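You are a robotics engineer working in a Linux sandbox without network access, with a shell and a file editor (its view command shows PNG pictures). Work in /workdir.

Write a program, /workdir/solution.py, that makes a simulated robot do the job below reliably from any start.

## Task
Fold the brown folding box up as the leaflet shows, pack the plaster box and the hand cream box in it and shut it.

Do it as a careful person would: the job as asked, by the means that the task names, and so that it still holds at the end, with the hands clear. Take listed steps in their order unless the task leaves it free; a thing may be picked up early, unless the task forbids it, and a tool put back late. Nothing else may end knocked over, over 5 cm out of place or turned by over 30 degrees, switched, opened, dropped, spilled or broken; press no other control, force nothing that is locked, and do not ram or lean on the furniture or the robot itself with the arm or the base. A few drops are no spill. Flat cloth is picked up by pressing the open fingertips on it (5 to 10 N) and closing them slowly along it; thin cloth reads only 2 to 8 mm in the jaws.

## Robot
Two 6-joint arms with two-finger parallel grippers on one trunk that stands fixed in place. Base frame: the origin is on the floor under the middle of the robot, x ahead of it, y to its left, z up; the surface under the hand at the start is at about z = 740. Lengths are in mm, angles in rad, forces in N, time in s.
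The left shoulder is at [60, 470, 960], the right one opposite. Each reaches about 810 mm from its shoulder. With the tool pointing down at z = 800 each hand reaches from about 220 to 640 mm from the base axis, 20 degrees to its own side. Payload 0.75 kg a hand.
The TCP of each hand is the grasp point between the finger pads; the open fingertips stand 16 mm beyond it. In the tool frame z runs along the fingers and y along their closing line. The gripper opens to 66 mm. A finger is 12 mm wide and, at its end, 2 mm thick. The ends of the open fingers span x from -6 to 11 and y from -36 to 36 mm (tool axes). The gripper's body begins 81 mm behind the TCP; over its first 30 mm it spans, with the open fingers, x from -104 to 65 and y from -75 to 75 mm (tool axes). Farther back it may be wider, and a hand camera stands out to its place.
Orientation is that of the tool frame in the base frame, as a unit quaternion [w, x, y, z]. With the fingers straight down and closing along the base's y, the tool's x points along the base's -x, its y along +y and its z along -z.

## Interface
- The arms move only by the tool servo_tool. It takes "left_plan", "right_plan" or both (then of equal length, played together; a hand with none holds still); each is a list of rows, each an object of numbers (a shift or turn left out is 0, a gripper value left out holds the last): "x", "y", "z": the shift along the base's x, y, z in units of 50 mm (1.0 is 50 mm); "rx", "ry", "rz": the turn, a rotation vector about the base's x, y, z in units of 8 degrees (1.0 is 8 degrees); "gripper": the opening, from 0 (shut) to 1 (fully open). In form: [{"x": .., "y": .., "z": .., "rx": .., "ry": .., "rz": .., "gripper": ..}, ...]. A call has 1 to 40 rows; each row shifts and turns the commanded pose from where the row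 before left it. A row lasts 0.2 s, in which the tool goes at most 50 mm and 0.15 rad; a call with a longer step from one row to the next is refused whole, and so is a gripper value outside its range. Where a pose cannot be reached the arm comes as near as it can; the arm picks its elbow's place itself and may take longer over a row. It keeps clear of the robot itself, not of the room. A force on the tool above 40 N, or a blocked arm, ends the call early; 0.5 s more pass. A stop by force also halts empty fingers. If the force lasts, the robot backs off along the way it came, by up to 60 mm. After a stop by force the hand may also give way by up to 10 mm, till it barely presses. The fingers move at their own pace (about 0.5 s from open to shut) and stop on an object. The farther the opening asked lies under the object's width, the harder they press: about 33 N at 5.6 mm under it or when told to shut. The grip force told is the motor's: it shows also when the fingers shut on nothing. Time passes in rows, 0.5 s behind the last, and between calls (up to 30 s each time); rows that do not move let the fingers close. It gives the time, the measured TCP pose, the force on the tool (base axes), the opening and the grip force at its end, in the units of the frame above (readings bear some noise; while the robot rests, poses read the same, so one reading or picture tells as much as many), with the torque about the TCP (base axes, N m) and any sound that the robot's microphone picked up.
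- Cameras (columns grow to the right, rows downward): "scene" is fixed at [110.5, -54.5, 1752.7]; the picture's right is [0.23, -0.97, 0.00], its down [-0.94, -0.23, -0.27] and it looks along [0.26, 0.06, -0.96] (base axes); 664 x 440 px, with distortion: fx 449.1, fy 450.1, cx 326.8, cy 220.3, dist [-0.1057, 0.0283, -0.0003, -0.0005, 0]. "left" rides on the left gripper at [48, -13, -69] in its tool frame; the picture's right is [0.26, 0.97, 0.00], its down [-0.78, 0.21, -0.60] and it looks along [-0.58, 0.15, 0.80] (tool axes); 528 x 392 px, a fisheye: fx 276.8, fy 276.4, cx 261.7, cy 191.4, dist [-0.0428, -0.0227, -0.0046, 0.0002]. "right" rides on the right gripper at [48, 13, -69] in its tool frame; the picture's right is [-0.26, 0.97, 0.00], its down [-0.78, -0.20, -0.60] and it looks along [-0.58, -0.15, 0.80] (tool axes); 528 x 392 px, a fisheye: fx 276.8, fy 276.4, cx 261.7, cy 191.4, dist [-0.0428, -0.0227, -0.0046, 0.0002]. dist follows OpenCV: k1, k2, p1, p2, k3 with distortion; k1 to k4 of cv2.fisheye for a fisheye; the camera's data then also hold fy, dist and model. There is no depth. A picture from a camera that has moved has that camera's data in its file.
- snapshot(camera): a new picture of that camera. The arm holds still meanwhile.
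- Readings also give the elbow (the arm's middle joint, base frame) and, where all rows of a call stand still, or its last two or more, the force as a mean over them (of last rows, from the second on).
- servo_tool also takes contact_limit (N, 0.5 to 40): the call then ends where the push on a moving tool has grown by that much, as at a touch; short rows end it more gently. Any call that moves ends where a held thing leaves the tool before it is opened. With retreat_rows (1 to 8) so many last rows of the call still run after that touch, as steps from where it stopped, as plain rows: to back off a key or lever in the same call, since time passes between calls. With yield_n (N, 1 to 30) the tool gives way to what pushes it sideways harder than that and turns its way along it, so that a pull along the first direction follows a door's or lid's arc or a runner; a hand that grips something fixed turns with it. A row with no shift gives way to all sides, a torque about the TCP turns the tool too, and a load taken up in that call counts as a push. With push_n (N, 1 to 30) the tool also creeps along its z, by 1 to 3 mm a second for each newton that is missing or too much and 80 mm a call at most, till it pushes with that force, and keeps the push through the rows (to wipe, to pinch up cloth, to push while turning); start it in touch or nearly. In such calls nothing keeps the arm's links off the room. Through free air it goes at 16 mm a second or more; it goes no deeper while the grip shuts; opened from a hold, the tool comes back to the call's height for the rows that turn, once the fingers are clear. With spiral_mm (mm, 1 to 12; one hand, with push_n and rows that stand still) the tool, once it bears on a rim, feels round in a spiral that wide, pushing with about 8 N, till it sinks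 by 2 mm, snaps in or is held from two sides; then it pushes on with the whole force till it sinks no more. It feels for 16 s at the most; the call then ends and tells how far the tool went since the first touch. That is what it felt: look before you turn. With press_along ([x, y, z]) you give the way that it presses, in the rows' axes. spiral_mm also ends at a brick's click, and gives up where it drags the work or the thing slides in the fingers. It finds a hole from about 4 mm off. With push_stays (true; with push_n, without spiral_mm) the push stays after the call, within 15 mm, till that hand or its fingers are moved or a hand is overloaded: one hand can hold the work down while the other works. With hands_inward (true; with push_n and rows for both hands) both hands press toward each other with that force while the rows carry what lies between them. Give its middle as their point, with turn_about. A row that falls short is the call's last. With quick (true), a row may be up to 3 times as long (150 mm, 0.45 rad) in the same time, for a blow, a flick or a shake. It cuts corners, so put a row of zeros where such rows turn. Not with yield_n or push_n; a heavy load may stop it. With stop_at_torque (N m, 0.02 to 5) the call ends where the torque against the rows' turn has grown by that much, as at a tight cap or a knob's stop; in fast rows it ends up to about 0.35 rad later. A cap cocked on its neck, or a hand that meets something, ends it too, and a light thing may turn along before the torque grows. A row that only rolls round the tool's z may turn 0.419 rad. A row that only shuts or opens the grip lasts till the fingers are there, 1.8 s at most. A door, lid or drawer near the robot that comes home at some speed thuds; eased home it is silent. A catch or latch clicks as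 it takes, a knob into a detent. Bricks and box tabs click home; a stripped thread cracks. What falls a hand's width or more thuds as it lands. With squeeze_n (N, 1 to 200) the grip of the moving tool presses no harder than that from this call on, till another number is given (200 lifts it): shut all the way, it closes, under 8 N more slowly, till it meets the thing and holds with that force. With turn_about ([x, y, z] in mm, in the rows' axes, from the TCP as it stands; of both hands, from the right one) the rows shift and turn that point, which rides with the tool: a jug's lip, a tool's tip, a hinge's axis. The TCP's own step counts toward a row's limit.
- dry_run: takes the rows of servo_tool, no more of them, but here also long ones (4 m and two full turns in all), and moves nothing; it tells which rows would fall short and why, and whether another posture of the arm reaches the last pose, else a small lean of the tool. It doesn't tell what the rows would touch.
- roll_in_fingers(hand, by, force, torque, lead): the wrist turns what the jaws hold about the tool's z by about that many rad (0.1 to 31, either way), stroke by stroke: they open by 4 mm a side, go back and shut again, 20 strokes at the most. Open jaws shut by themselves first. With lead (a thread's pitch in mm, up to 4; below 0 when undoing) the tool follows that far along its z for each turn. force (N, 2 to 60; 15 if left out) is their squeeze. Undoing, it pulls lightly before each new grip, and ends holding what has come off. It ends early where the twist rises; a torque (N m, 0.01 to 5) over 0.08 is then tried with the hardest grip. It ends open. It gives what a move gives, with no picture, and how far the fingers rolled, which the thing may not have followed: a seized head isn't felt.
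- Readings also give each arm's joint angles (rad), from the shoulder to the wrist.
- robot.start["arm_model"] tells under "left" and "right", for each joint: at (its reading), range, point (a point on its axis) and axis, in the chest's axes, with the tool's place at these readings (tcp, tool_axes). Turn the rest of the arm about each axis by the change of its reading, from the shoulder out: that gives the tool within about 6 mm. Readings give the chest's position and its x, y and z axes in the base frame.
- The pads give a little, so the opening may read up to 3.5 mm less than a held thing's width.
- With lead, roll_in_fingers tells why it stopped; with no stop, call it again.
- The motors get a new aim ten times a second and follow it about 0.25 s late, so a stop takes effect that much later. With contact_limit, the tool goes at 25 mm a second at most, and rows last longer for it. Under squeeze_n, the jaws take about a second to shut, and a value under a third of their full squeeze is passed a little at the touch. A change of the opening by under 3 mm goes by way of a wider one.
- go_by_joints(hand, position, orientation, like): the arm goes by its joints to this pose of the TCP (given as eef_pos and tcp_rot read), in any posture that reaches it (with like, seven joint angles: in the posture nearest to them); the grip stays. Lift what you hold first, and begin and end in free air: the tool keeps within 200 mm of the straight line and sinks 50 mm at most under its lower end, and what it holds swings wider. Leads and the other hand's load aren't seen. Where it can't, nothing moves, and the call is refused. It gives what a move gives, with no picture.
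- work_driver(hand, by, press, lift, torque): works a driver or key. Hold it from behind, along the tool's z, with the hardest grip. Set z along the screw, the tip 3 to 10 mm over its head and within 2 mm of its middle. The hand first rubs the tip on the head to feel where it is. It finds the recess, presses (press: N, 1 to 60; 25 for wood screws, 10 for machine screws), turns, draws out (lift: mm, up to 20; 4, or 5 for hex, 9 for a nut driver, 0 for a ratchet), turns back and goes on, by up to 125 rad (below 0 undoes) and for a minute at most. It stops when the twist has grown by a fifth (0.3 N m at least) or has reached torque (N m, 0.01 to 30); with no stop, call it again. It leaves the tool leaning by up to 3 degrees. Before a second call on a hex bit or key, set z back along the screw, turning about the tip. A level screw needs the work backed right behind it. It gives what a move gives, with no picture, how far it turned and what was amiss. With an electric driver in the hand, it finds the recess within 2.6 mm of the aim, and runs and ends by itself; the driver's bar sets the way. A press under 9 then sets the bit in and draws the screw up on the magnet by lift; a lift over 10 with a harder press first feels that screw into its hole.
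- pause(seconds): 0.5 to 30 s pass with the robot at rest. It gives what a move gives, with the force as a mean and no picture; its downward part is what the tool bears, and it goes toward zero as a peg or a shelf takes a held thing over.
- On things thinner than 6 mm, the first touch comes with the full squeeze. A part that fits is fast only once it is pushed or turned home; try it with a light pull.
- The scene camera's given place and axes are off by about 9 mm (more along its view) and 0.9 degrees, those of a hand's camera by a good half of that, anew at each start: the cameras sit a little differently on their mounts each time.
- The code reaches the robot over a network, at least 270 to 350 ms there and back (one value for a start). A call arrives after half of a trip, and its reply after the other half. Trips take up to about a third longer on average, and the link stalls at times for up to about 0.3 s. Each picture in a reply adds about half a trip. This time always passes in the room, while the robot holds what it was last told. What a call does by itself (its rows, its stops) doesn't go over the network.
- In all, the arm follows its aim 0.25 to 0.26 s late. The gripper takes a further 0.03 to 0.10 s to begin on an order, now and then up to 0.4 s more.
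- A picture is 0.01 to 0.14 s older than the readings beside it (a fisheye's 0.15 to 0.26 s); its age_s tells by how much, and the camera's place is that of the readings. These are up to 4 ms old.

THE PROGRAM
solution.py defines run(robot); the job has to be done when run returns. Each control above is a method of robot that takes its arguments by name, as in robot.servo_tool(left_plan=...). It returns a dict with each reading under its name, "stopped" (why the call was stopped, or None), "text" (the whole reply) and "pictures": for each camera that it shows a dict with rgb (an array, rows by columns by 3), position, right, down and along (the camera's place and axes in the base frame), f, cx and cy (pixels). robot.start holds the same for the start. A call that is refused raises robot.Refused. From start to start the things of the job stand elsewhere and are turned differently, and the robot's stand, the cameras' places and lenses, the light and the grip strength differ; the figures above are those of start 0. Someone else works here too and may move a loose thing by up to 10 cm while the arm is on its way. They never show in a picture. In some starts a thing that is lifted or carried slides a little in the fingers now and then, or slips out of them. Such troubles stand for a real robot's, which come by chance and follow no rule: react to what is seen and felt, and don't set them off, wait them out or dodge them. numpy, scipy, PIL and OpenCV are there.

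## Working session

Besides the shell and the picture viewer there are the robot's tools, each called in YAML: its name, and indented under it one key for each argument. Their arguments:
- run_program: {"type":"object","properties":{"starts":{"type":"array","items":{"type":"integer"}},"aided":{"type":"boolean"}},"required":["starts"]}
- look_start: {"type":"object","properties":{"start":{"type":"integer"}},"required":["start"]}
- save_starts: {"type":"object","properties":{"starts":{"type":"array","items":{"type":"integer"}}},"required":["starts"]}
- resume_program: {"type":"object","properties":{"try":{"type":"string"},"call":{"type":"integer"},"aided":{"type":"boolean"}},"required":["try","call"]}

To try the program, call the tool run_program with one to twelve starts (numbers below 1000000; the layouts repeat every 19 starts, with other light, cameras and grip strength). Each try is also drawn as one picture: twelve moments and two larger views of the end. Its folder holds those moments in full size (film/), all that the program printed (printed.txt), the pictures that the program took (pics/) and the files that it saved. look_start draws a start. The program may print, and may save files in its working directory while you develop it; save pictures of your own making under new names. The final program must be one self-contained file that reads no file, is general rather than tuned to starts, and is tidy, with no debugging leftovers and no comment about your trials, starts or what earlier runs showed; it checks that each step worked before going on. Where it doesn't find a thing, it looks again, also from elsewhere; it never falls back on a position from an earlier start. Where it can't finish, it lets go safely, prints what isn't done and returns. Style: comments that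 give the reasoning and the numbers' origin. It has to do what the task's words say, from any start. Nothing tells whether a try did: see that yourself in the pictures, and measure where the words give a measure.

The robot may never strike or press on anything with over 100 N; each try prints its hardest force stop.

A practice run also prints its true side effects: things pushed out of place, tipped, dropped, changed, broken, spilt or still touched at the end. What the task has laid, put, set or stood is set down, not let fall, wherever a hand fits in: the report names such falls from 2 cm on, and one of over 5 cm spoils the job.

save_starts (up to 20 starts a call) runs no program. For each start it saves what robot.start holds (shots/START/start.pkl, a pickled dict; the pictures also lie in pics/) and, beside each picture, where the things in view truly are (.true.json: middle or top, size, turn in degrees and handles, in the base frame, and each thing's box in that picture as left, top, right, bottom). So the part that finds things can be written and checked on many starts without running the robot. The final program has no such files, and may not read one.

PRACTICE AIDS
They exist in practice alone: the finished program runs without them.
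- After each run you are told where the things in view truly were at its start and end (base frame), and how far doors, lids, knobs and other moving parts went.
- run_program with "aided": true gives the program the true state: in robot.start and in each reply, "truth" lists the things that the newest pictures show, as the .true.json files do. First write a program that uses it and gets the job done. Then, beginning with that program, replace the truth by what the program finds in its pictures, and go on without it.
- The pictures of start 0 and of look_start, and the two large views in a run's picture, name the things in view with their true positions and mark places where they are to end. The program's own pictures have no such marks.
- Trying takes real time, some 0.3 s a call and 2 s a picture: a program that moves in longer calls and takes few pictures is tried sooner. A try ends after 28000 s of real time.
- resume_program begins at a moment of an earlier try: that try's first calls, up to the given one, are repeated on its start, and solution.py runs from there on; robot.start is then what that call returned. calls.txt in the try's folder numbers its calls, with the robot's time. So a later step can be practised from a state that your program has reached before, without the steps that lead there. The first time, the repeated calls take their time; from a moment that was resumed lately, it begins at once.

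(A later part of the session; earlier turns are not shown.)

```bash
cd /workdir; dev/lg 060 'fold_ear:(14[589]|15[235]) |hold:44'
```

```text
## /workdir/runs/060_start0
140 hold:46 R(-18,-27,3) e(0,1,2) F(2,5,22) 
142    see err [-2.8 -0.7  0.6] 102/102 219/233
144 fold_ear:146 L(-28,75,7) e(1,1,-1) F(-2,4,1) w30 [R(2,4,20)] NS=92 NBE=101
149 fold_ear:154 L(-76,50,27) e(-1,3,-1) F(1,-2,0) w23 NS=92 NBE=147 ! stopped in row 2 (left hand): the held thing left the tool; the commanded pose is now the measured one
150 fold_ear:154 L(-73,47,29) e(2,0,1) F(-2,3,-1) w23 R(-17,-29,3) e(1,-1,2) F(-3,-3,11) NBE=149 box(391,70,2,0)
152 fold_ear:156 L(-67,87,91) e(5,-3,7) F(1,0,-2) w39 NS=90 NBE=89
156    see err [-2.6 -1.   0.8] NBE 95/89~8 NS 91/90~0 142/142 102/103 206/218
156 == MARK fold_ear t=29
158 hold:46 L(-17,17,4) e(1,-1,2) F(0,-1,26) 
160    see err [-2.7 -0.8  0.7] 77/77 204/218
162 fold_ear:146 [L(2,-1,23)] R(-27,-74,8) e(1,-1,-1) F(-3,-5,1) w30 NFE=102
167 fold_ear:154 [L(1,0,23)] R(-75,-46,28) e(0,1,0) F(0,-1,1) w22 NFE=151 box(393,71,2,0)
169 fold_ear:156 [L(1,-1,23)] R(-71,-87,86) e(1,2,2) F(0,-1,-3) w39 NS=88 NFE=88
173    see err [-3.1 -0.6  0.7] NFE 90/88~6 NS 88/88~0 112/112 112/113 198/202
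173 == MARK fold_ear t=58
175 hold:46 L(19,16,4) e(1,-2,2) F(2,-4,24) 
177    see err [-2.7 -0.8  1. ] 102/103 182/187
179 fold_ear:146 [L(2,-3,22)] R(29,-73,8) e(0,0,0) F(-4,-4,1) w30 FFE=103
184 fold_ear:154 [L(0,-1,22)] R(76,-48,28) e(1,-1,0) F(-5,-5,2) w22 FS=90 FFE=150
186 fold_ear:156 [L(2,-2,21)] R(73,-87,86) e(1,2,3) F(0,0,-1) w40 FFE=90
190    see err [-3.  -1.   0.9] FFE 84/90~10 FS 90/89~0 106/106 113/114 196/200
190 == MARK fold_ear t=87
192 hold:46 L(0,17,4) e(0,0,2) F(0,2,29) 
194    see err [-2.5 -0.9  0.9] 103/103 190/192
195 pry:74 [L(0,0,27)] R(2,-160,14) e(-1,0,1) F(1,0,1) 
196 pry:75 L(-1,19,4) e(0,0,2) F(-1,11,16) R(2,-154,2) e(-1,0,-2) F(-4,-18,2) 
197 pry:77 L(-1,19,4) e(0,-1,2) F(-3,8,25) R(-9,-99,71) e(-12,13,-4) F(-3,-5,0) top=9 box(394,69,3,0)
198 pry:79 [L(-3,8,22)] 
199 pry:80 L(-1,18,4) e(0,-1,2) F(5,-7,25) R(2,-133,82) e(-1,1,0) F(3,3,-1) 
200 raise_front:171 L(-1,19,4) e(0,-1,2) F(0,-1,24) R(3,-186,7) e(0,1,0) F(3,2,-1) w20 
201 raise_front:172 L(-1,19,4) e(1,-1,2) F(2,0,24) R(3,-68,99) e(0,2,2) F(-3,-6,2) w21 front=73 top=28 inner=9
202 raise_front:174 [L(2,0,24)] front=76 top=25
204    see err [-3.  -0.3  0.6] front 76/76~1 top 32/25~1 44/49 145/150
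204 == MARK raise_front t=114
205 roll_front:185 [L(-1,0,19)] R(3,-185,42) e(0,0,-2) F(1,1,1) w10 front=41 top=14 inner=2
206 roll_front:187 [L(-2,2,21)] R(3,-88,82) e(0,-1,-3) F(-3,-5,-1) w9 front=80 top=18 inner=4
207 roll_front:189 [L(-3,2,21)] R(4,-71,78) e(1,-3,-3) F(-5,-8,1) w24 front=90 top=29 inner=9 NFE=90
208 roll_front:189 [L(-2,1,22)] R(5,-63,68) e(2,0,2) F(-2,-5,3) w41 top=51 inner=13
209 roll_front:189 [L(-2,1,22)] R(5,-61,50) e(2,2,4) F(2,1,4) w52 top=76
210 roll_front:189 [L(-2,2,22)] R(4,-62,37) e(1,2,3) F(1,0,4) w48 front=88 top=97 NS=90
211 roll_front:191 L(0,67,85) e(0,-1,1) F(3,-2,0) 
213 roll_front:198 R(6,-59,34) e(3,3,7) F(-4,-5,6) w40 inner=22 box(396,71,3,0)
214 roll_front:198 R(5,-59,29) e(2,5,7) F(-3,-4,6) w36 inner=36 box(397,73,3,0)
215 roll_front:198 R(2,-64,22) e(-1,2,3) F(-1,0,4) w27 inner=53 box(395,71,3,0)
216 roll_front:198 R(3,-65,21) e(0,3,2) F(3,6,0) w21 inner=63
217 roll_front:198 R(3,-67,23) e(0,3,3) F(5,5,0) w19 top=92 inner=70
218 roll_front:198 R(2,-68,22) e(-1,4,3) F(4,6,1) w18 top=90 inner=73
219 roll_front:198 R(2,-68,22) e(-1,5,5) F(0,4,19) w18 inner=75
220 roll_front:198 R(2,-68,21) e(-1,5,8) F(1,4,32) w18 top=88
221 roll_front:199 R(4,-73,101) e(1,0,2) F(4,4,-1) w29 front=84 top=72 inner=56 back=2 lid=3 box(396,55,3,12)
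222 stand_by:62 R(-2,-116,126) e(-2,1,-2) F(2,1,-2) front=50 top=57 inner=42 back=-0 lid=0 NFE=88 box(395,80,3,0)
225    see err [-2.9 -0.8  0.6] front 51/50~1 102/105 53/99 185/207
225 EXC Trouble('the front wall is at 51 degrees') ['main:8', 'roll_front:204', 'require:121']
225 END {'front': 50, 'top': 57, 'inner': 42, 'back': 0, 'lid': 0, 'NS': 90, 'NFE': 88, 'NBE': 88, 'NW': 0, 'FS': 90, 'FFE': 89, 'FBE': 87, 'FW': 0, 'x': 395, 'y': 80, 'yaw': 3}
```

```bash
cd /workdir; ls; wc -l src/*.py dev/*.py; cat solution.py
```

```text
dev
pics
runs
shots
solution.py
src
start0
tmp
    66 src/a_geometry.py
   267 src/b_arm.py
   126 src/c_box.py
   198 src/d_vision.py
   121 src/e_eyes.py
   346 src/f_fold.py
    66 dev/base0.py
    19 dev/clear.py
    84 dev/core0.py
     9 dev/exp_main.py
    26 dev/exp_side.py
    32 dev/fake.py
    29 dev/harness.py
    37 dev/kin0.py
    17 dev/lay.py
     9 dev/plot.py
    24 dev/sheet.py
    53 dev/steps0.py
    60 dev/steps1.py
    76 dev/steps2.py
    98 dev/steps3.py
    24 dev/t1.py
    14 dev/t10.py
    24 dev/t11.py
    23 dev/t12.py
     6 dev/t13.py
    11 dev/t14.py
    17 dev/t15.py
    21 dev/t16.py
    24 dev/t17.py
    15 dev/t2.py
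    30 dev/t3.py
    22 dev/t4.py
    29 dev/t5.py
    30 dev/t6.py
    14 dev/t7.py
    38 dev/t8.py
    10 dev/t9.py
    84 dev/tracer.py
    81 dev/vis0.py
  2280 total
import sys; sys.path.insert(0,'/workdir/dev')
from tracer import *
def run(robot):
    s=Spy(robot); s.guard(lambda:main(s))
def main(spy):
    s=spy.load('057_start0',138)
    for f,*a in ((s.fold_ear,-1,1),(s.fold_ear,-1,-1),(s.fold_ear,1,-1),(s.raise_front,),(s.roll_front,),(s.seat_tabs,),(s.raise_back,),(s.fold_wing,-1),(s.fold_wing,1),(s.fold_flap,),(s.stand_by,s.right),(s.shut,)):
        f(*a); spy.mark(f.__name__)
```

```bash
cd /workdir; cat src/a_geometry.py src/b_arm.py
```

```text
"""Fold the brown box as the leaflet shows, pack the two goods in it and shut it.

Lengths are in mm and forces in N. Joint angles are in rad, all other angles in degrees.
"""
import copy
import itertools
import re
from collections import namedtuple

import cv2
import numpy as np
from scipy.spatial.transform import Rotation

TABLE = 740.0
UP = np.array([0, 0, 1.0])
SLACK = np.zeros(3)


class Trouble(Exception):
    """A step did not go as planned."""


class OutOfReach(Trouble):
    """A pose lies beyond what an arm can do."""


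# ---------------------------------------------------------------- geometry

def sind(a):
    return np.sin(np.radians(a))


def cosd(a):
    return np.cos(np.radians(a))


def unit(v):
    return np.asarray(v, float) / (np.linalg.norm(v, axis=-1, keepdims=True) + 1e-9)


def turn(vector):
    return cv2.Rodrigues(np.asarray(vector, float))[0]


def turn_vector(matrix):
    return Rotation.from_matrix(matrix).as_rotvec()


def rot_x(a):
    return turn([np.radians(a), 0, 0])


def rot_y(a):
    return turn([0, np.radians(a), 0])


def rot_z(a):
    return turn([0, 0, np.radians(a)])


def tool(yaw, lean=0, toward=0):
    """Fingers down, then leaned so that they point toward the azimuth given.

    At yaw 0 they close along y and the camera is on the -x side.
    """
    return rot_z(toward) @ rot_y(-lean) @ rot_z(yaw - toward) @ np.diag([-1.0, 1, -1])
from a_geometry import *
# ---------------------------------------------------------------- arms

# Link lengths and joint ranges as robot.start["arm_model"] gives them.
UPPER_ARM = np.array([59.55, 0, 300])
FOREARM = 300.0
HAND = 199.7
JOINT_LOW = np.array([-3.05, -1.81, 0.04, -3.05, -1.83, -3.05])
JOINT_HIGH = np.array([3.05, 1.22, 3.10, 3.05, 2.19, 3.05])
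TIP = np.array([0, 0, 16.0])
JAW = 66.0
# How far the joints give under load, in N mm per rad.
STIFFNESS = np.array([180, 240, 240, 30, 150, 10]) * 1000.0
# Sag and friction of the joints, fitted to their readings after moves through free air.
SAG = np.radians([0, 0.68, 0.41, 1.9, 0.66, 0])
PLAY = np.radians([0.17, 0.5, 0.21, 0.07, 0.22, 0.22])
PLAY_BY_WEIGHT = np.radians([0, 0.33, 0.3, 0.6, 0, 0])

# A point of a path: place between the fingertips, tool axes, opening, force to exert.
Point = namedtuple("Point", "place axes opening force", defaults=(None,) * 4)


class Arm:
    """One arm, commanded by where its fingertips truly are.

    The readings are off by an offset in each joint, which calibration finds. Friction makes a
    joint trail its command by a band of play, so the command is made to lead by that band.
    """

    def __init__(self, name, reading):
        self.name = name
        self.side = 1 if name == "left" else -1
        self.shoulder = np.array([60, 470 * self.side, 960.0])
        self.offsets = np.zeros(6)
        self.reading = reading
        self.opening = min(self.width(), JAW)
        self.friction = 1.0
        # Covariance of the command's place and turn and of the friction, see learn().
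        self.doubt = np.diag([0] * 6 + [0.15 ** 2])
        self.restart(10)

    def restart(self, doubt=3.0):
        """Take the measured pose for the commanded one, as at the start or after a stop."""
        self.command = self.read_pose()
        self.goal = Point(*self.pose(), self.opening, np.zeros(3))
        self.lead = np.zeros(6)
        self.halted = True
        self.doubt = np.diag([doubt ** 2] * 3 + [(doubt / 400) ** 2] * 3 + [self.doubt[6, 6]])

    def forward(self, q):
        """The TCP, the tool's axes, and a point on and the direction of each joint's axis."""
        spin = -self.side
        waist = turn([0, 0, spin * q[0]])
        upper = waist @ turn([0, q[1], 0])
        fore = upper @ turn([0, q[2], 0])
        rolled = fore @ turn([0, 0, spin * q[3]])
        axes = rolled @ turn([0, q[4], 0]) @ turn([0, 0, spin * q[5]])
        elbow = self.shoulder + upper @ UPPER_ARM
        wrist = elbow + fore[:, 2] * FOREARM
        pivots = np.array([self.shoulder, self.shoulder, elbow, wrist, wrist, wrist])
        lines = np.array([spin * waist[:, 2], waist[:, 1], waist[:, 1],
                          spin * fore[:, 2], rolled[:, 1], spin * axes[:, 2]])
        return wrist + axes[:, 2] * HAND, axes, pivots, lines

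    def inverse(self, tcp, axes):
        """Joint angles, elbow up, for a pose of the TCP."""
        wrist = tcp - axes[:, 2] * HAND - self.shoulder
        d, a, b = np.linalg.norm(wrist), np.linalg.norm(UPPER_ARM), FOREARM
        d = min(d, a + b - 0.01)
        azimuth = np.arctan2(wrist[1], wrist[0])
        polar = np.arctan2(np.hypot(wrist[0], wrist[1]), wrist[2])
        upper = (polar - np.arccos((a * a + d * d - b * b) / (2 * a * d))
                 - np.arctan2(UPPER_ARM[0], UPPER_ARM[2]))
        fore = polar + np.arccos((b * b + d * d - a * a) / (2 * b * d))
        m = (turn([0, 0, azimuth]) @ turn([0, fore, 0])).T @ axes
        spin = -self.side
        return np.array([spin * azimuth, upper, fore - upper, spin * np.arctan2(m[1, 2], m[0, 2]),
                         np.arccos(m[2, 2]), spin * np.arctan2(m[2, 1], -m[2, 0])])

    def read_pose(self):
        w, x, y, z = self.reading[self.name + "_tcp_rot"]
        return (np.array(self.reading[self.name + "_eef_pos"], float),
                Rotation.from_quat([x, y, z, w]).as_matrix())

    def read_joints(self):
        return self.inverse(*self.read_pose())

    def width(self):
        return self.reading[self.name + "_width"]

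    def force(self):
        return np.array(self.reading[self.name + "_contact_force"], float)

    def pose(self):
        tcp, axes = self.forward(self.read_joints() + self.offsets)[:2]
        return tcp + axes @ TIP, axes

    def joints_for(self, point):
        """What the joints have to read for the fingertips to be at this point."""
        q = self.inverse(point.place - point.axes @ TIP, point.axes) - self.offsets
        aim = q + self.give(q, point.force)
        # Under 0.35 rad the elbow is so nearly straight that the arm cannot be steered.
        if min(q[2], aim[2]) < 0.35 or np.any(aim - self.play(q) < JOINT_LOW + 0.01) \
                or np.any(aim + self.play(q) > JOINT_HIGH - 0.01):
            raise OutOfReach(f"the {self.name} hand cannot reach {point.place.round()}")
        return q

    def path(self, *points, step=30):
        """One point for each row along straight lines. What a point leaves out stays as it is."""
        last, out = self.goal, []
        for point in points:
            point = Point(*(old if new is None else new for old, new in zip(last, point)))
            q0, q1 = self.joints_for(last), self.joints_for(point)
            swing = turn_vector(point.axes @ last.axes.T)
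            # The shortest turn may lead the wrist past its stop, so long ones go by the joints.
            by_joints = abs(q1[5] - q0[5]) > 1.2
            angle = np.abs(q1 - q0)[[0, 3, 4, 5]].sum() if by_joints else np.linalg.norm(swing)
            count = int(np.ceil(max(np.linalg.norm(point.place - last.place) / step, angle / 0.11,
                                    np.linalg.norm(point.force - last.force) / 4, 1)))
            for t in np.arange(1, count + 1) / count:
                axes = (self.forward(q0 + (q1 - q0) * t + self.offsets)[1] if by_joints
                        else turn(swing * t) @ last.axes)
                between = Point(*(old + (new - old) * t for old, new in zip(last, point)))
                out.append(between._replace(axes=axes))
            last = point
        return out

    def weight(self, q):
        """The lever of the arm's weight about each joint, in forearm lengths."""
        _, axes, pivots, lines = self.forward(q)
        levers = pivots[3] - pivots + 78 * axes[:, 2]
        levers[:2] += 0.64 * (pivots[2] - pivots[:2])
        return -np.cross(lines, levers)[:, 2] / FOREARM

    def give(self, q, force):
        """How far the joints bend under the arm's weight while the fingertips exert a force."""
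        tcp, axes, pivots, lines = self.forward(q)
        return (np.cross(lines, tcp + axes @ TIP - pivots) @ force / STIFFNESS
                - SAG * self.weight(q))

    def downward(self):
        """The force to ask for to press straight down: the arm also draws in as it presses."""
        return 0.2 * unit((self.goal.place - self.shoulder) * (1, 1, 0)) - UP

    def play(self, q):
        """Half the friction band, which grows with the weight that a joint bears."""
        return (PLAY + PLAY_BY_WEIGHT * np.abs(self.weight(q))) * [1, self.friction, 1, 1, 1, 1]

    def rows(self, path):
        """The rows of servo_tool for a path."""
        def solve(point):
            q = self.inverse(point.place - point.axes @ TIP, point.axes) - self.offsets
            return q, self.give(q, point.force)

        before, bent_before = self.read_joints(), solve(self.goal)[1]
        self.expected, self.slid = self.read_joints(), np.zeros(6)
        rows = []
        for point in path:
            q, bent = solve(point)
            play = self.play(q)
            # The lead crosses the band within the first millimetre or two of a new direction.
            self.lead = np.clip(self.lead + 12 * (q - before) + 3 * (bent - bent_before),
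                                -play, play)
            before, bent_before = q, bent
            aim = q + self.lead
            slide = np.clip(self.expected, aim - play, aim + play) - self.expected
            self.slid = np.where(slide * self.slid < 0, 0, self.slid) + slide
            self.expected += slide
            tcp, axes = self.forward(aim + bent)[:2]
            shift, swing = tcp - self.command[0], turn_vector(axes @ self.command[1].T)
            shift *= 49.5 / max(49.5, np.linalg.norm(shift))
            swing *= 0.148 / max(0.148, np.linalg.norm(swing))
            self.command = (self.command[0] + shift, turn(swing) @ self.command[1])
            row = dict(zip(("x", "y", "z", "rx", "ry", "rz"),
                           np.r_[shift / 50, np.degrees(swing) / 8].tolist()))
            if self.halted or abs(point.opening - self.opening) > 1e-6:
                self.opening, self.halted = point.opening, False
                row["gripper"] = float(np.clip(point.opening / JAW, 0, 1))
            rows.append(row)
        self.goal = path[-1]
        return rows

    def learn(self):
        """After a move through free air, correct what is believed of command and friction.

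        The commanded pose is never told, so a Kalman filter infers it from the joints' misses.
        """
        q = self.read_joints()
        tcp, axes, pivots, lines = self.forward(q)
        moved = np.abs(self.slid) > np.radians(0.5)
        jacobian = np.c_[np.cross(lines, tcp - pivots), lines @ axes].T
        effect = np.c_[np.linalg.pinv(jacobian),
                       -np.eye(6)[1] * np.sign(self.slid) * self.play(q)][moved]
        self.doubt += np.diag([0.2 ** 2] * 3 + [0.0003 ** 2] * 3 + [0.01 ** 2])
        if np.linalg.norm(tcp - self.forward(self.expected)[0]) > 8:
            self.doubt += np.diag([5 ** 2] * 3 + [0.01 ** 2] * 3 + [0])
        noise = np.radians(0.15) ** 2 * np.eye(moved.sum())
        gain = self.doubt @ effect.T @ np.linalg.inv(effect @ self.doubt @ effect.T + noise)
        change = gain @ (q - self.expected)[moved]
        self.doubt -= gain @ effect @ self.doubt
        self.command = (self.command[0] + change[:3], self.command[1] @ turn(change[3:6]))
        self.friction += change[6]


class Body:
    """Both arms and the calls that move them."""

    def __init__(self, robot):
        self.robot = robot
        reading = robot.pause(seconds=0.5)
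        self.left, self.right = Arm("left", reading), Arm("right", reading)
        self.arms = (self.left, self.right)
        self.heard = ""
        self.carrying = False

    def call(self, name, **arguments):
        try:
            reply = getattr(self.robot, name)(**arguments)
        except self.robot.Refused as refusal:
            for arm in self.arms:
                arm.restart()
            raise Trouble(f"a call was refused: {refusal}")
        if "left_eef_pos" in reply:
            self.left.reading = self.right.reading = reply
        self.heard += reply["text"]
        return reply

    def wait(self, seconds):
        self.call("pause", seconds=seconds)

    def follow(self, paths, touching=False):
        """Play a path for one arm or for both. A stop by force or by reach is a Trouble."""
        length, first = max(len(path) for path in paths.values()), 0
        resting = {arm: [arm.goal] for arm in self.arms if arm not in paths}
        for _ in range(length // 40 + 8):
            plans = {arm.name + "_plan":
                     arm.rows((path + path[-1:] * (length - len(path)))[first:first + 40])
                     for arm, path in paths.items()}
            reply = self.call("servo_tool", **plans)
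            stopped = reply["stopped"] or ""
            if stopped or "out of reach" in reply["text"]:
                for arm in self.arms:
                    arm.restart()
                # Card that folds away between the fingers is told as a lost hold, and it can
                # jolt the resting hand. Then both hands take up their work again.
                row = re.search(r"row (\d+)", stopped)
                if self.carrying or not row or not (
                        "left the tool" in stopped
                        or any(f"{arm.name} hand" in stopped for arm in resting)):
                    raise Trouble(stopped or "a move fell short")
                paths = resting | paths
                first += int(row[1]) - 1
                continue
            if not touching:
                for arm in paths.keys() - resting:
                    arm.learn()
            first += 40
            if first >= length:
                return
        raise Trouble("a move is stopped again and again")

    def move(self, arm, *points, step=30):
        self.follow({arm: arm.path(*points, step=step)})

    def push(self, arm, *points, step=4, **options):
        """A slow move in touch with something."""
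        self.follow({arm: arm.path(*points, step=step)}, touching=True, **options)
```

```bash
cd /workdir; cat src/c_box.py src/d_vision.py src/e_eyes.py
```

```text
from b_arm import *
# ---------------------------------------------------------------- the things

# The blank as the hand cameras measure it. Its own axes: origin in the middle of the floor,
# X across, Y toward the lid, Z up from the table.
CARD = 3.0
HALF_X, HALF_Y = 86.5, 76.5
WALL = 53.0
EAR_Y = 73.2
LID, LID_X, WING = 143.5, 82.3, 44.7

Panel = namedtuple("Panel", "parent hinge axis outline")


def cut_blank():
    """The panels, parents first. Each outline begins and ends on the panel's hinge."""
    def across(parent, way, half):
        outline = half + [(-x, y) for x, y in reversed(half)]
        return Panel(parent, (0, half[0][1]), (way, 0), np.array(outline))

    panels = {
        "floor": across(None, 1, [(86.5, -76.5), (86.5, 76.5)]),
        "front wall": across("floor", -1, [(87.5, -76.5), (87.5, -129.5)]),
        "wall top": across("front wall", -1, [(85, -129.5), (85, -136.5)]),
        "inner wall": across("wall top", -1, [(84.5, -136.5), (81.5, -186.5), (65, -186.5),
                                              (63, -189.5), (32, -189.5), (30, -186.5)]),
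        "back wall": across("floor", 1, [(85, 76.5), (85, 129.5)]),
        "lid": across("back wall", 1, [(82.3, 129.5), (82.3, 273)]),
        "flap": across("lid", 1, [(77, 273), (65, 318)]),
    }
    for name, k in (("near", -1), ("far", 1)):
        side = [(86.5, -73.2), (139.5, -73.2), (139.5, 73.2), (86.5, 73.2)]
        ear = [(90, 73.2), (90, 132.5), (126.5, 132.5), (138, 113), (138, 73.2)]
        wing = [(82.3, 136), (94, 141), (106, 152), (118, 169), (127, 188), (127, 249), (82.3, 265)]
        panels[name + " side"] = Panel("floor", (k * 86.5, 0), (0, -k), np.array(side) * (k, 1))
        for end, e in ((" front ear", -1), (" back ear", 1)):
            panels[name + end] = Panel(name + " side", (0, e * 73.2), (e, 0),
                                       np.array(ear) * (k, e))
        panels[name + " wing"] = Panel("lid", (k * 82.3, 0), (0, -k), np.array(wing) * (k, 1))
    return panels


PANELS = cut_blank()
HINGES = list(PANELS)[1:]
SIDE_NAME = {-1: "near", 1: "far"}


class Thing:
    """Something made of flat slabs that stands on the table, with axes of its own.

    Points along the rims of its slabs serve to draw it into a picture and to match it there.
    """

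    def __init__(self, name, slabs):
        self.name = name
        self.state = {"x": 0.0, "y": 0.0, "yaw": 0.0}
        self.rims = []
        for outline, thickness in slabs:
            rim = []
            handed = np.sign(cv2.contourArea(np.float32(outline), True))
            for a, b in zip(outline, np.roll(outline, -1, axis=0)):
                count = int(np.linalg.norm(b - a) / 7) + 1
                dx, dy = unit(b - a)
                rim += [[np.r_[a + (b - a) * i / count, 0], [0, 0, thickness / 2], [dx, dy, 0],
                         [handed * dy, -handed * dx, 0]] for i in range(count)]
            self.rims.append(np.array(rim))
        self.ends = np.cumsum([len(rim) for rim in self.rims])[:-1]

    def axes(self):
        return rot_z(self.state["yaw"])

    def to_base(self, place):
        return np.asarray(place, float) @ self.axes().T + [self.state["x"], self.state["y"], TABLE]

    def from_base(self, place):
        return (place - self.to_base([0, 0, 0])) @ self.axes()

    def but(self, changes):
        """A copy with some of its state changed."""
        other = copy.copy(self)
        other.state = self.state | changes
        return other

    def rim(self):
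        """The rim points' places, half thicknesses, directions and outward normals."""
        parts = []
        for rim, (axes, shift) in zip(self.rims, self.frames().values()):
            parts.append(rim @ axes.T)
            parts[-1][:, 0] += shift
        return np.concatenate(parts).transpose(1, 0, 2)


class Box(Thing):
    """The folding box: where it lies and how far each crease is folded."""

    def __init__(self):
        super().__init__("folding box", [(panel.outline, CARD) for panel in PANELS.values()])
        self.state |= dict.fromkeys(HINGES, 0.0)

    def frames(self):
        """For each panel the turn and shift that take its flat middle plane to the base frame."""
        frames = {"floor": (self.axes(), self.to_base([0, 0, CARD / 2]))}
        for name in HINGES:
            panel = PANELS[name]
            fold = turn(np.array([*panel.axis, 0]) * np.radians(self.state[name]))
            hinge = np.array([*panel.hinge, 0])
            axes, shift = frames[panel.parent]
            frames[name] = (axes @ fold, shift + axes @ (hinge - fold @ hinge))
        return frames


class Good(Thing):
    """A block to pack. Its x runs along its length."""

    def __init__(self, name, size):
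        self.size = np.array(size, float)
        corners = np.array([(1, 1), (-1, 1), (-1, -1), (1, -1)]) / 2
        super().__init__(name, [(corners * (a, b), c)
                                for a, b, c in (np.roll(size, -i) for i in range(3))])

    def frames(self):
        middle = self.to_base([0, 0, self.size[2] / 2])
        return {i: (np.roll(self.axes(), -i, axis=1), middle) for i in range(3)}


GOODS = {"hand cream box": (118, 34, 26), "plaster box": (88, 52, 22)}
from c_box import *
# ---------------------------------------------------------------- pictures

# Hue, the half width of its range and saturation, where the table is taken for neutral grey.
COLOURS = {"folding box": (34, 16, 0.36), "hand cream box": (-8, 20, 0.22),
           "plaster box": (-151, 12, 0.46)}
GREY = 140.0
# The part of the table that is searched, as a grid of points.
CELL = 3.0
PLAN = np.stack(np.meshgrid(np.arange(130, 780, CELL), np.arange(-640, 700, CELL), [TABLE],
                            indexing="ij"), axis=-1)[:, :, 0]


class Camera:
    """What is learnt of a camera: how it is off on its mount, and its colour cast."""

    def __init__(self, picture, arm=None):
        self.arm = arm
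        self.error = np.zeros(6)
        self.gains = np.ones(3, np.float32)
        view = View(self, picture)
        colours = view.at(view.rgb, view.project(PLAN[55:155, 100:360])).reshape(-1, 3)
        red, _, blue = colours.T
        table = colours[(blue > 80) & (red < 1.1 * blue) & (red > 0.7 * blue)]
        if len(table) > 300:
            self.gains = GREY / np.median(table, axis=0)


class View:
    """A picture and the pose of the camera that took it."""

    def __init__(self, camera, picture):
        self.camera, self.lens = camera, picture
        self.rgb = cv2.GaussianBlur(picture["rgb"].astype(np.float32), (0, 0), 0.7) * camera.gains
        self.light = self.rgb.mean(axis=2)
        self.chroma = self.rgb @ np.exp(2j * np.pi / 3 * np.arange(3)).astype(np.complex64)
        self.place = np.array(picture["position"], float)
        self.axes = np.array([picture["right"], picture["down"], picture["along"]], float).T
        if camera.arm:
            tcp, axes = camera.arm.read_pose()
            self.joints = camera.arm.read_joints()
            self.place, self.axes = (self.place - tcp) @ axes, axes.T @ self.axes
        self.paints = {}

    def pose(self):
        arm, error = self.camera.arm, self.camera.error
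        place, axes = self.place + error[:3], turn(error[3:]) @ self.axes
        if arm:
            tcp, hand = arm.forward(self.joints + arm.offsets)[:2]
            return tcp + hand @ place, hand @ axes
        return place, axes

    def project(self, points):
        """Pixels for points in the base frame, by OpenCV's lens models."""
        place, axes = self.pose()
        x, y, z = np.moveaxis((points - place) @ axes, -1, 0)
        k, radius = self.lens["dist"], np.hypot(x, y) + 1e-9
        if self.lens["model"] == "fisheye":
            t, terms = np.minimum(np.arctan2(radius, z), 1.35), (k[3], k[2], k[1], k[0], 1)
        else:
            t, terms = np.tan(np.minimum(np.arctan2(radius, z), 1.0)), (k[4], k[1], k[0], 1)
        scale = t * np.polyval(terms, t * t) / radius
        return np.stack([self.lens["cx"] + self.lens["f"] * x * scale,
                         self.lens["cy"] + self.lens["fy"] * y * scale], axis=-1)

    @staticmethod
    def at(image, pixels):
        return cv2.remap(image, pixels.astype(np.float32), None, cv2.INTER_LINEAR)

    def paint(self, name):
        """How much of a thing's colour each pixel has, and what that says.

        It says 1 for the thing, -1 for something else and 0 where the dark robot may hide it.
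        """
        if name not in self.paints:
            hue, width, saturation = COLOURS[name]
            chroma = self.chroma * np.exp(-1j * np.radians(hue))
            tint = np.where(abs(np.angle(chroma, deg=True)) < width, chroma.real, 0)
            own = np.uint8(tint > saturation / 2 * (self.light + 20))
            if name in GOODS:
                # Their white labels lie within a coloured rim.
                for rim in cv2.findContours(own, cv2.RETR_EXTERNAL, cv2.CHAIN_APPROX_SIMPLE)[0]:
                    cv2.fillConvexPoly(own, cv2.convexHull(rim), 1)
            says = np.where(own, 1, -np.clip((self.light - 65) / 25, 0, 1))
            self.paints[name] = tint.astype(np.float32), says.astype(np.float32)
        return self.paints[name]

    def draw(self, thing):
        """The pixels that a thing should cover."""
        middle, half = thing.rim()[:2]
        mask = np.zeros(self.light.shape, np.uint8)
        for pixels in self.project(np.array([middle - half, middle, middle + half])):
            for outline in np.split(np.int32(pixels * 8), thing.ends):
                cv2.fillPoly(mask, [outline], 1, shift=3)
        return cv2.morphologyEx(mask, cv2.MORPH_CLOSE, np.ones((5, 5), np.uint8))

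    def agreement(self, thing):
        return float((self.draw(thing) * self.paint(thing.name)[1]).sum())

    def match(self, thing, reach):
        """Seek a thing's colour edge up to so many pixels from where its outline should be.

        Gives a function for the misses in pixels, and how many points were in plain view.
        """
        middle, half, along, outward = thing.rim()
        pixels, to_face, along, outward = self.project(
            np.array([middle, middle + half, middle + along, middle + outward]))
        normal = unit((along - pixels)[:, ::-1] * (1, -1))
        normal *= np.sign(((outward - pixels) * normal).sum(axis=1, keepdims=True))
        face = np.sign(((to_face - pixels) * normal).sum(axis=1, keepdims=True))
        pixels = self.project(middle + face * half)

        def across(image, steps):
            return self.at(image, pixels[:, None] + np.asarray(steps)[..., None] * normal[:, None])

        tint, says = self.paint(thing.name)
        free = ~across(self.draw(thing), [3, 6]).any(axis=1)
        in_view = free & (abs(across(says, [-4, 4])) > 0.7).all(axis=1)
        steps = np.arange(-reach - 4, reach + 5)
        runs = np.lib.stride_tricks.sliding_window_view(across(says, steps), 9, axis=1)
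        edge = ((runs[..., :3].min(axis=2) > 0.5) & (runs[..., 7:].max(axis=2) < -0.5)
                & (runs[..., 4] > 0.3) & (runs[..., 5] <= 0.3))
        step = steps[4:-4][np.argmin(np.where(edge, abs(steps[4:-4]), 999), axis=1)] + 0.5
        # The edge lies where the tint falls: the middle of that fall gives parts of a pixel.
        fall = np.maximum(-np.diff(across(tint, step[:, None] + np.arange(-2.5, 3))), 0) + 1e-6
        step += fall @ np.arange(-2, 3) / fall.sum(axis=1)
        found = free & edge.any(axis=1)
        target, normal, face = (pixels + step[:, None] * normal)[found], normal[found], face[found]

        def misses(rim):
            return ((self.project(rim[0, found] + face * rim[1, found]) - target) * normal).sum(1)

        return misses, (in_view | found).sum()

    def search(self, thing):
        """Try a thing at all places and turns. Gives the best one's score, up to 1, and pose."""
        pixels = self.project(PLAN)
        seen = self.at(self.paint(thing.name)[1], pixels)
        # The outline is drawn where there is most of the colour, for the right perspective.
        span = int(np.ptp(thing.rim()[0], axis=0).max() / CELL)
        peak = np.unravel_index(cv2.blur(np.maximum(seen, 0), (span, span)).argmax(), seen.shape)
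        for _ in range(2):
            peak = np.clip(peak, span // 2 + 8, np.array(seen.shape) - span // 2 - 8)
            best = (-1,)
            for yaw in range(-180, 180, 4):
                guess = thing.but({"yaw": yaw})
                shift = PLAN[tuple(peak)] - guess.rim()[0].mean(axis=0)
                x, y, _ = guess.to_base([0, 0, 0]) + shift
                inside = self.at(self.draw(guess.but({"x": x, "y": y})), pixels)
                around = cv2.dilate(inside, np.ones((9, 9), np.uint8)) - inside
                left, top, width, height = cv2.boundingRect(around)
                if not width:
                    continue
                pattern = np.float32(inside / inside.sum() - around / around.sum()) / 2
                _, score, _, (column, row) = cv2.minMaxLoc(cv2.matchTemplate(
                    seen, pattern[top:top + height, left:left + width], cv2.TM_CCORR))
                if score > best[0]:
                    cells = np.array([row - top, column - left])
                    best = (score, {"x": x + cells[0] * CELL, "y": y + cells[1] * CELL,
                                    "yaw": yaw}, peak + cells)
            if best[0] < 0:
                return 0, {}
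            peak = best[2]
        return best[:2]


def fit(thing, views, unknowns, reach):
    """Adjust numbers until a thing's outline lies on its edges in all views.

    Each unknown is (container, key, standard deviation before the fit). Gives the share of the
    outline in view that is confirmed, for each view, and the deviations after the fit.
    """
    spread = np.array([deviation for _, _, deviation in unknowns])
    first = np.array([container[key] for container, key, _ in unknowns], float)

    def misses(change):
        for (container, key, _), value in zip(unknowns, first + change * spread):
            container[key] = value
        rim = thing.rim()
        return [measure(rim) for measure, _ in matches]

    change = np.zeros(len(unknowns))
    for pixels in np.geomspace(reach, 4, 4 + reach // 6).astype(int):
        matches = [view.match(thing, pixels) for view in views]
        miss = np.concatenate(misses(change))
        slopes = np.array([np.concatenate(misses(change + nudge)) - miss
                           for nudge in np.eye(len(change)) / 1000]).T * 1000
        step = np.zeros(len(change))
        for _ in range(6):
            # Far misses count little. Neighbouring points err together, hence the 4.
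            weights = 1 / (4 * ((pixels / 4) ** 2 + (miss + slopes @ step) ** 2))
            knowledge = slopes.T * weights @ slopes + np.eye(len(change))
            step = -np.linalg.solve(knowledge, slopes.T * weights @ miss + change)
        change += step
        left = misses(change)
    confirmed = np.array([(abs(miss) < 3).sum() for miss in left])
    in_view = np.array([count for _, count in matches])
    return confirmed, in_view, np.sqrt(np.diag(np.linalg.inv(knowledge))) * spread
from d_vision import *
# ---------------------------------------------------------------- keeping track of the box

# Where the box is worked on: both arms reach all of it there.
BENCH = {"x": 388.0, "y": 78.0, "yaw": 2.0}
# Poses for calibration: place (y toward the hand's own side), yaw and lean. Their wide turns
# tell the errors of the joints from those of the camera's mount.
OUTLOOKS = (((-40, 80, 200), 0, 10), ((0, 140, 150), -90, 15), ((0, 40, 70), -90, 5),
            ((0, 110, 130), 90, 50), ((-30, 120, 120), 0, 35), ((-70, 70, 60), 0, 0),
            ((90, 60, 60), 90, 20), ((-80, 40, 60), 90, 15))


class Observer(Body):
    """The robot with its cameras, and what it has seen of the box."""

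    def __init__(self, robot):
        super().__init__(robot)
        self.box = Box()
        self.cameras = {name: Camera(robot.start["pictures"][name], arm) for name, arm in
                        (("scene", None), ("left", self.left), ("right", self.right))}

    def look(self, name):
        return View(self.cameras[name], self.call("snapshot", camera=name)["pictures"][name])

    def at(self, place, axes, opening=JAW, finger=None, force=SLACK):
        """A Point from the box's axes. The place is that of the middle between the fingertips,
        or of the fingertip that lies in the direction `finger`.
        """
        side = 0 if finger is None else np.sign(np.dot(finger, axes[:, 1]))
        axes = self.box.axes() @ axes
        # The middle of a fingertip lies 3 mm along the tool's x.
        return Point(self.box.to_base(place) - axes @ [3, side * opening / 2, 0], axes, opening,
                     self.box.axes() @ force)

    @staticmethod
    def facing(arm, lean):
        """Fingers side by side across the box, leaning in from the arm's own end of it."""
        return tool(90 * arm.side, lean, -90 * arm.side)

    def lid_is_up(self):
        return self.box.rim()[0][:, 2].max() > TABLE + 125

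    def rise(self, arm, height):
        place = np.r_[arm.goal.place[:2], max(TABLE + height, arm.goal.place[2])]
        return Point(force=SLACK), Point(place)

    def park(self, *arms):
        """Out of the scene camera's sight of the table."""
        self.follow({arm: arm.path(*self.rise(arm, 200),
                                   Point(np.array([300, 440 * arm.side, TABLE + 260]), tool(0), JAW),
                                   step=45) for arm in arms})

    def stand_by(self, *arms):
        """To where each hand is out of the other's way and its camera sees the whole box."""
        paths = {}
        for arm in arms:
            if arm is self.left and self.lid_is_up():
                points = *self.rise(arm, 270), self.at((-60, 230, 270), tool(0, 10, -90))
            else:
                points = *self.rise(arm, 80), self.at((0, 115 * arm.side, 130), self.facing(arm, 45))
            paths[arm] = arm.path(*points)
        self.follow(paths)

    def find_box(self):
        """Search the whole table for the box, from above and failing that from the hands."""
        for name in self.cameras:
            score, pose = self.look(name).search(self.box)
            if score > 0.5:
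                self.box.state |= pose
                return
        raise Trouble("the folding box is not to be seen")

    def calibrate(self, count):
        """Find the errors of joints and cameras from pictures of the flat blank."""
        self.park(*self.arms)
        self.find_box()
        views = [self.look("scene")]
        for arm in self.arms:
            k = arm.side
            anchor = np.array([BENCH["x"], k * max(k * self.box.state["y"], -50), TABLE])
            for place, yaw, lean in OUTLOOKS[:count]:
                self.move(arm, Point(anchor + np.multiply(place, (1, k, 1)),
                                     tool(k * yaw, lean, -90 * k)), Point())
                views.append(self.look(arm.name))
            self.park(arm)
        # The deviations are those that the robot's description gives.
        unknowns = [(self.box.state, "x", 20), (self.box.state, "y", 20), (self.box.state, "yaw", 3)]
        for camera in self.cameras.values():
            scale = 0.6 if camera.arm else 1
            unknowns += [(camera.error, i, scale * (7 if i < 3 else 0.012)) for i in range(6)]
        unknowns += [(arm.offsets, i, 0.03) for arm in self.arms for i in range(6)]
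        confirmed, in_view, _ = fit(self.box, views, unknowns, 50)
        if confirmed.sum() < 40 * len(views) or np.any(confirmed < 0.7 * in_view - 5):
            raise Trouble("the pictures of the blank do not agree; it may have been moved")

    def survey(self, cameras=("left", "right", "scene"), expected=None):
        """Measure where the box lies, and the creases for which an angle is expected."""
        expected = expected or {}
        state = self.box.state
        views = [self.look(name) for name in cameras]
        pose = [(state, "x", 10), (state, "y", 10), (state, "yaw", 4)]
        before = dict(state)
        for guide in [None] + views[::-1]:
            state |= before | expected
            if guide:
                state |= guide.search(self.box)[1]
            fit(self.box, views, pose, 20)
            for name, angle in 2 * list(expected.items()):
                # Where a panel does not show in the outline, the expected angle stands.
                state[name] = max(np.arange(-70, 150, 7.0), key=lambda a: sum(
                    view.agreement(self.box.but({name: a})) for view in views) - 2 * abs(a - angle))
            confirmed, in_view, _ = fit(self.box, views,
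                                        pose + [(state, name, 10) for name in expected], 12)
            if confirmed.sum() > max(25, 0.6 * in_view.sum()):
                return
        state |= before
        raise Trouble("the box does not look as it should")

    def require(self, name, low, high):
        if not low <= self.box.state[name] <= high:
            raise Trouble(f"the {name} is at {self.box.state[name]:.0f} degrees")
```

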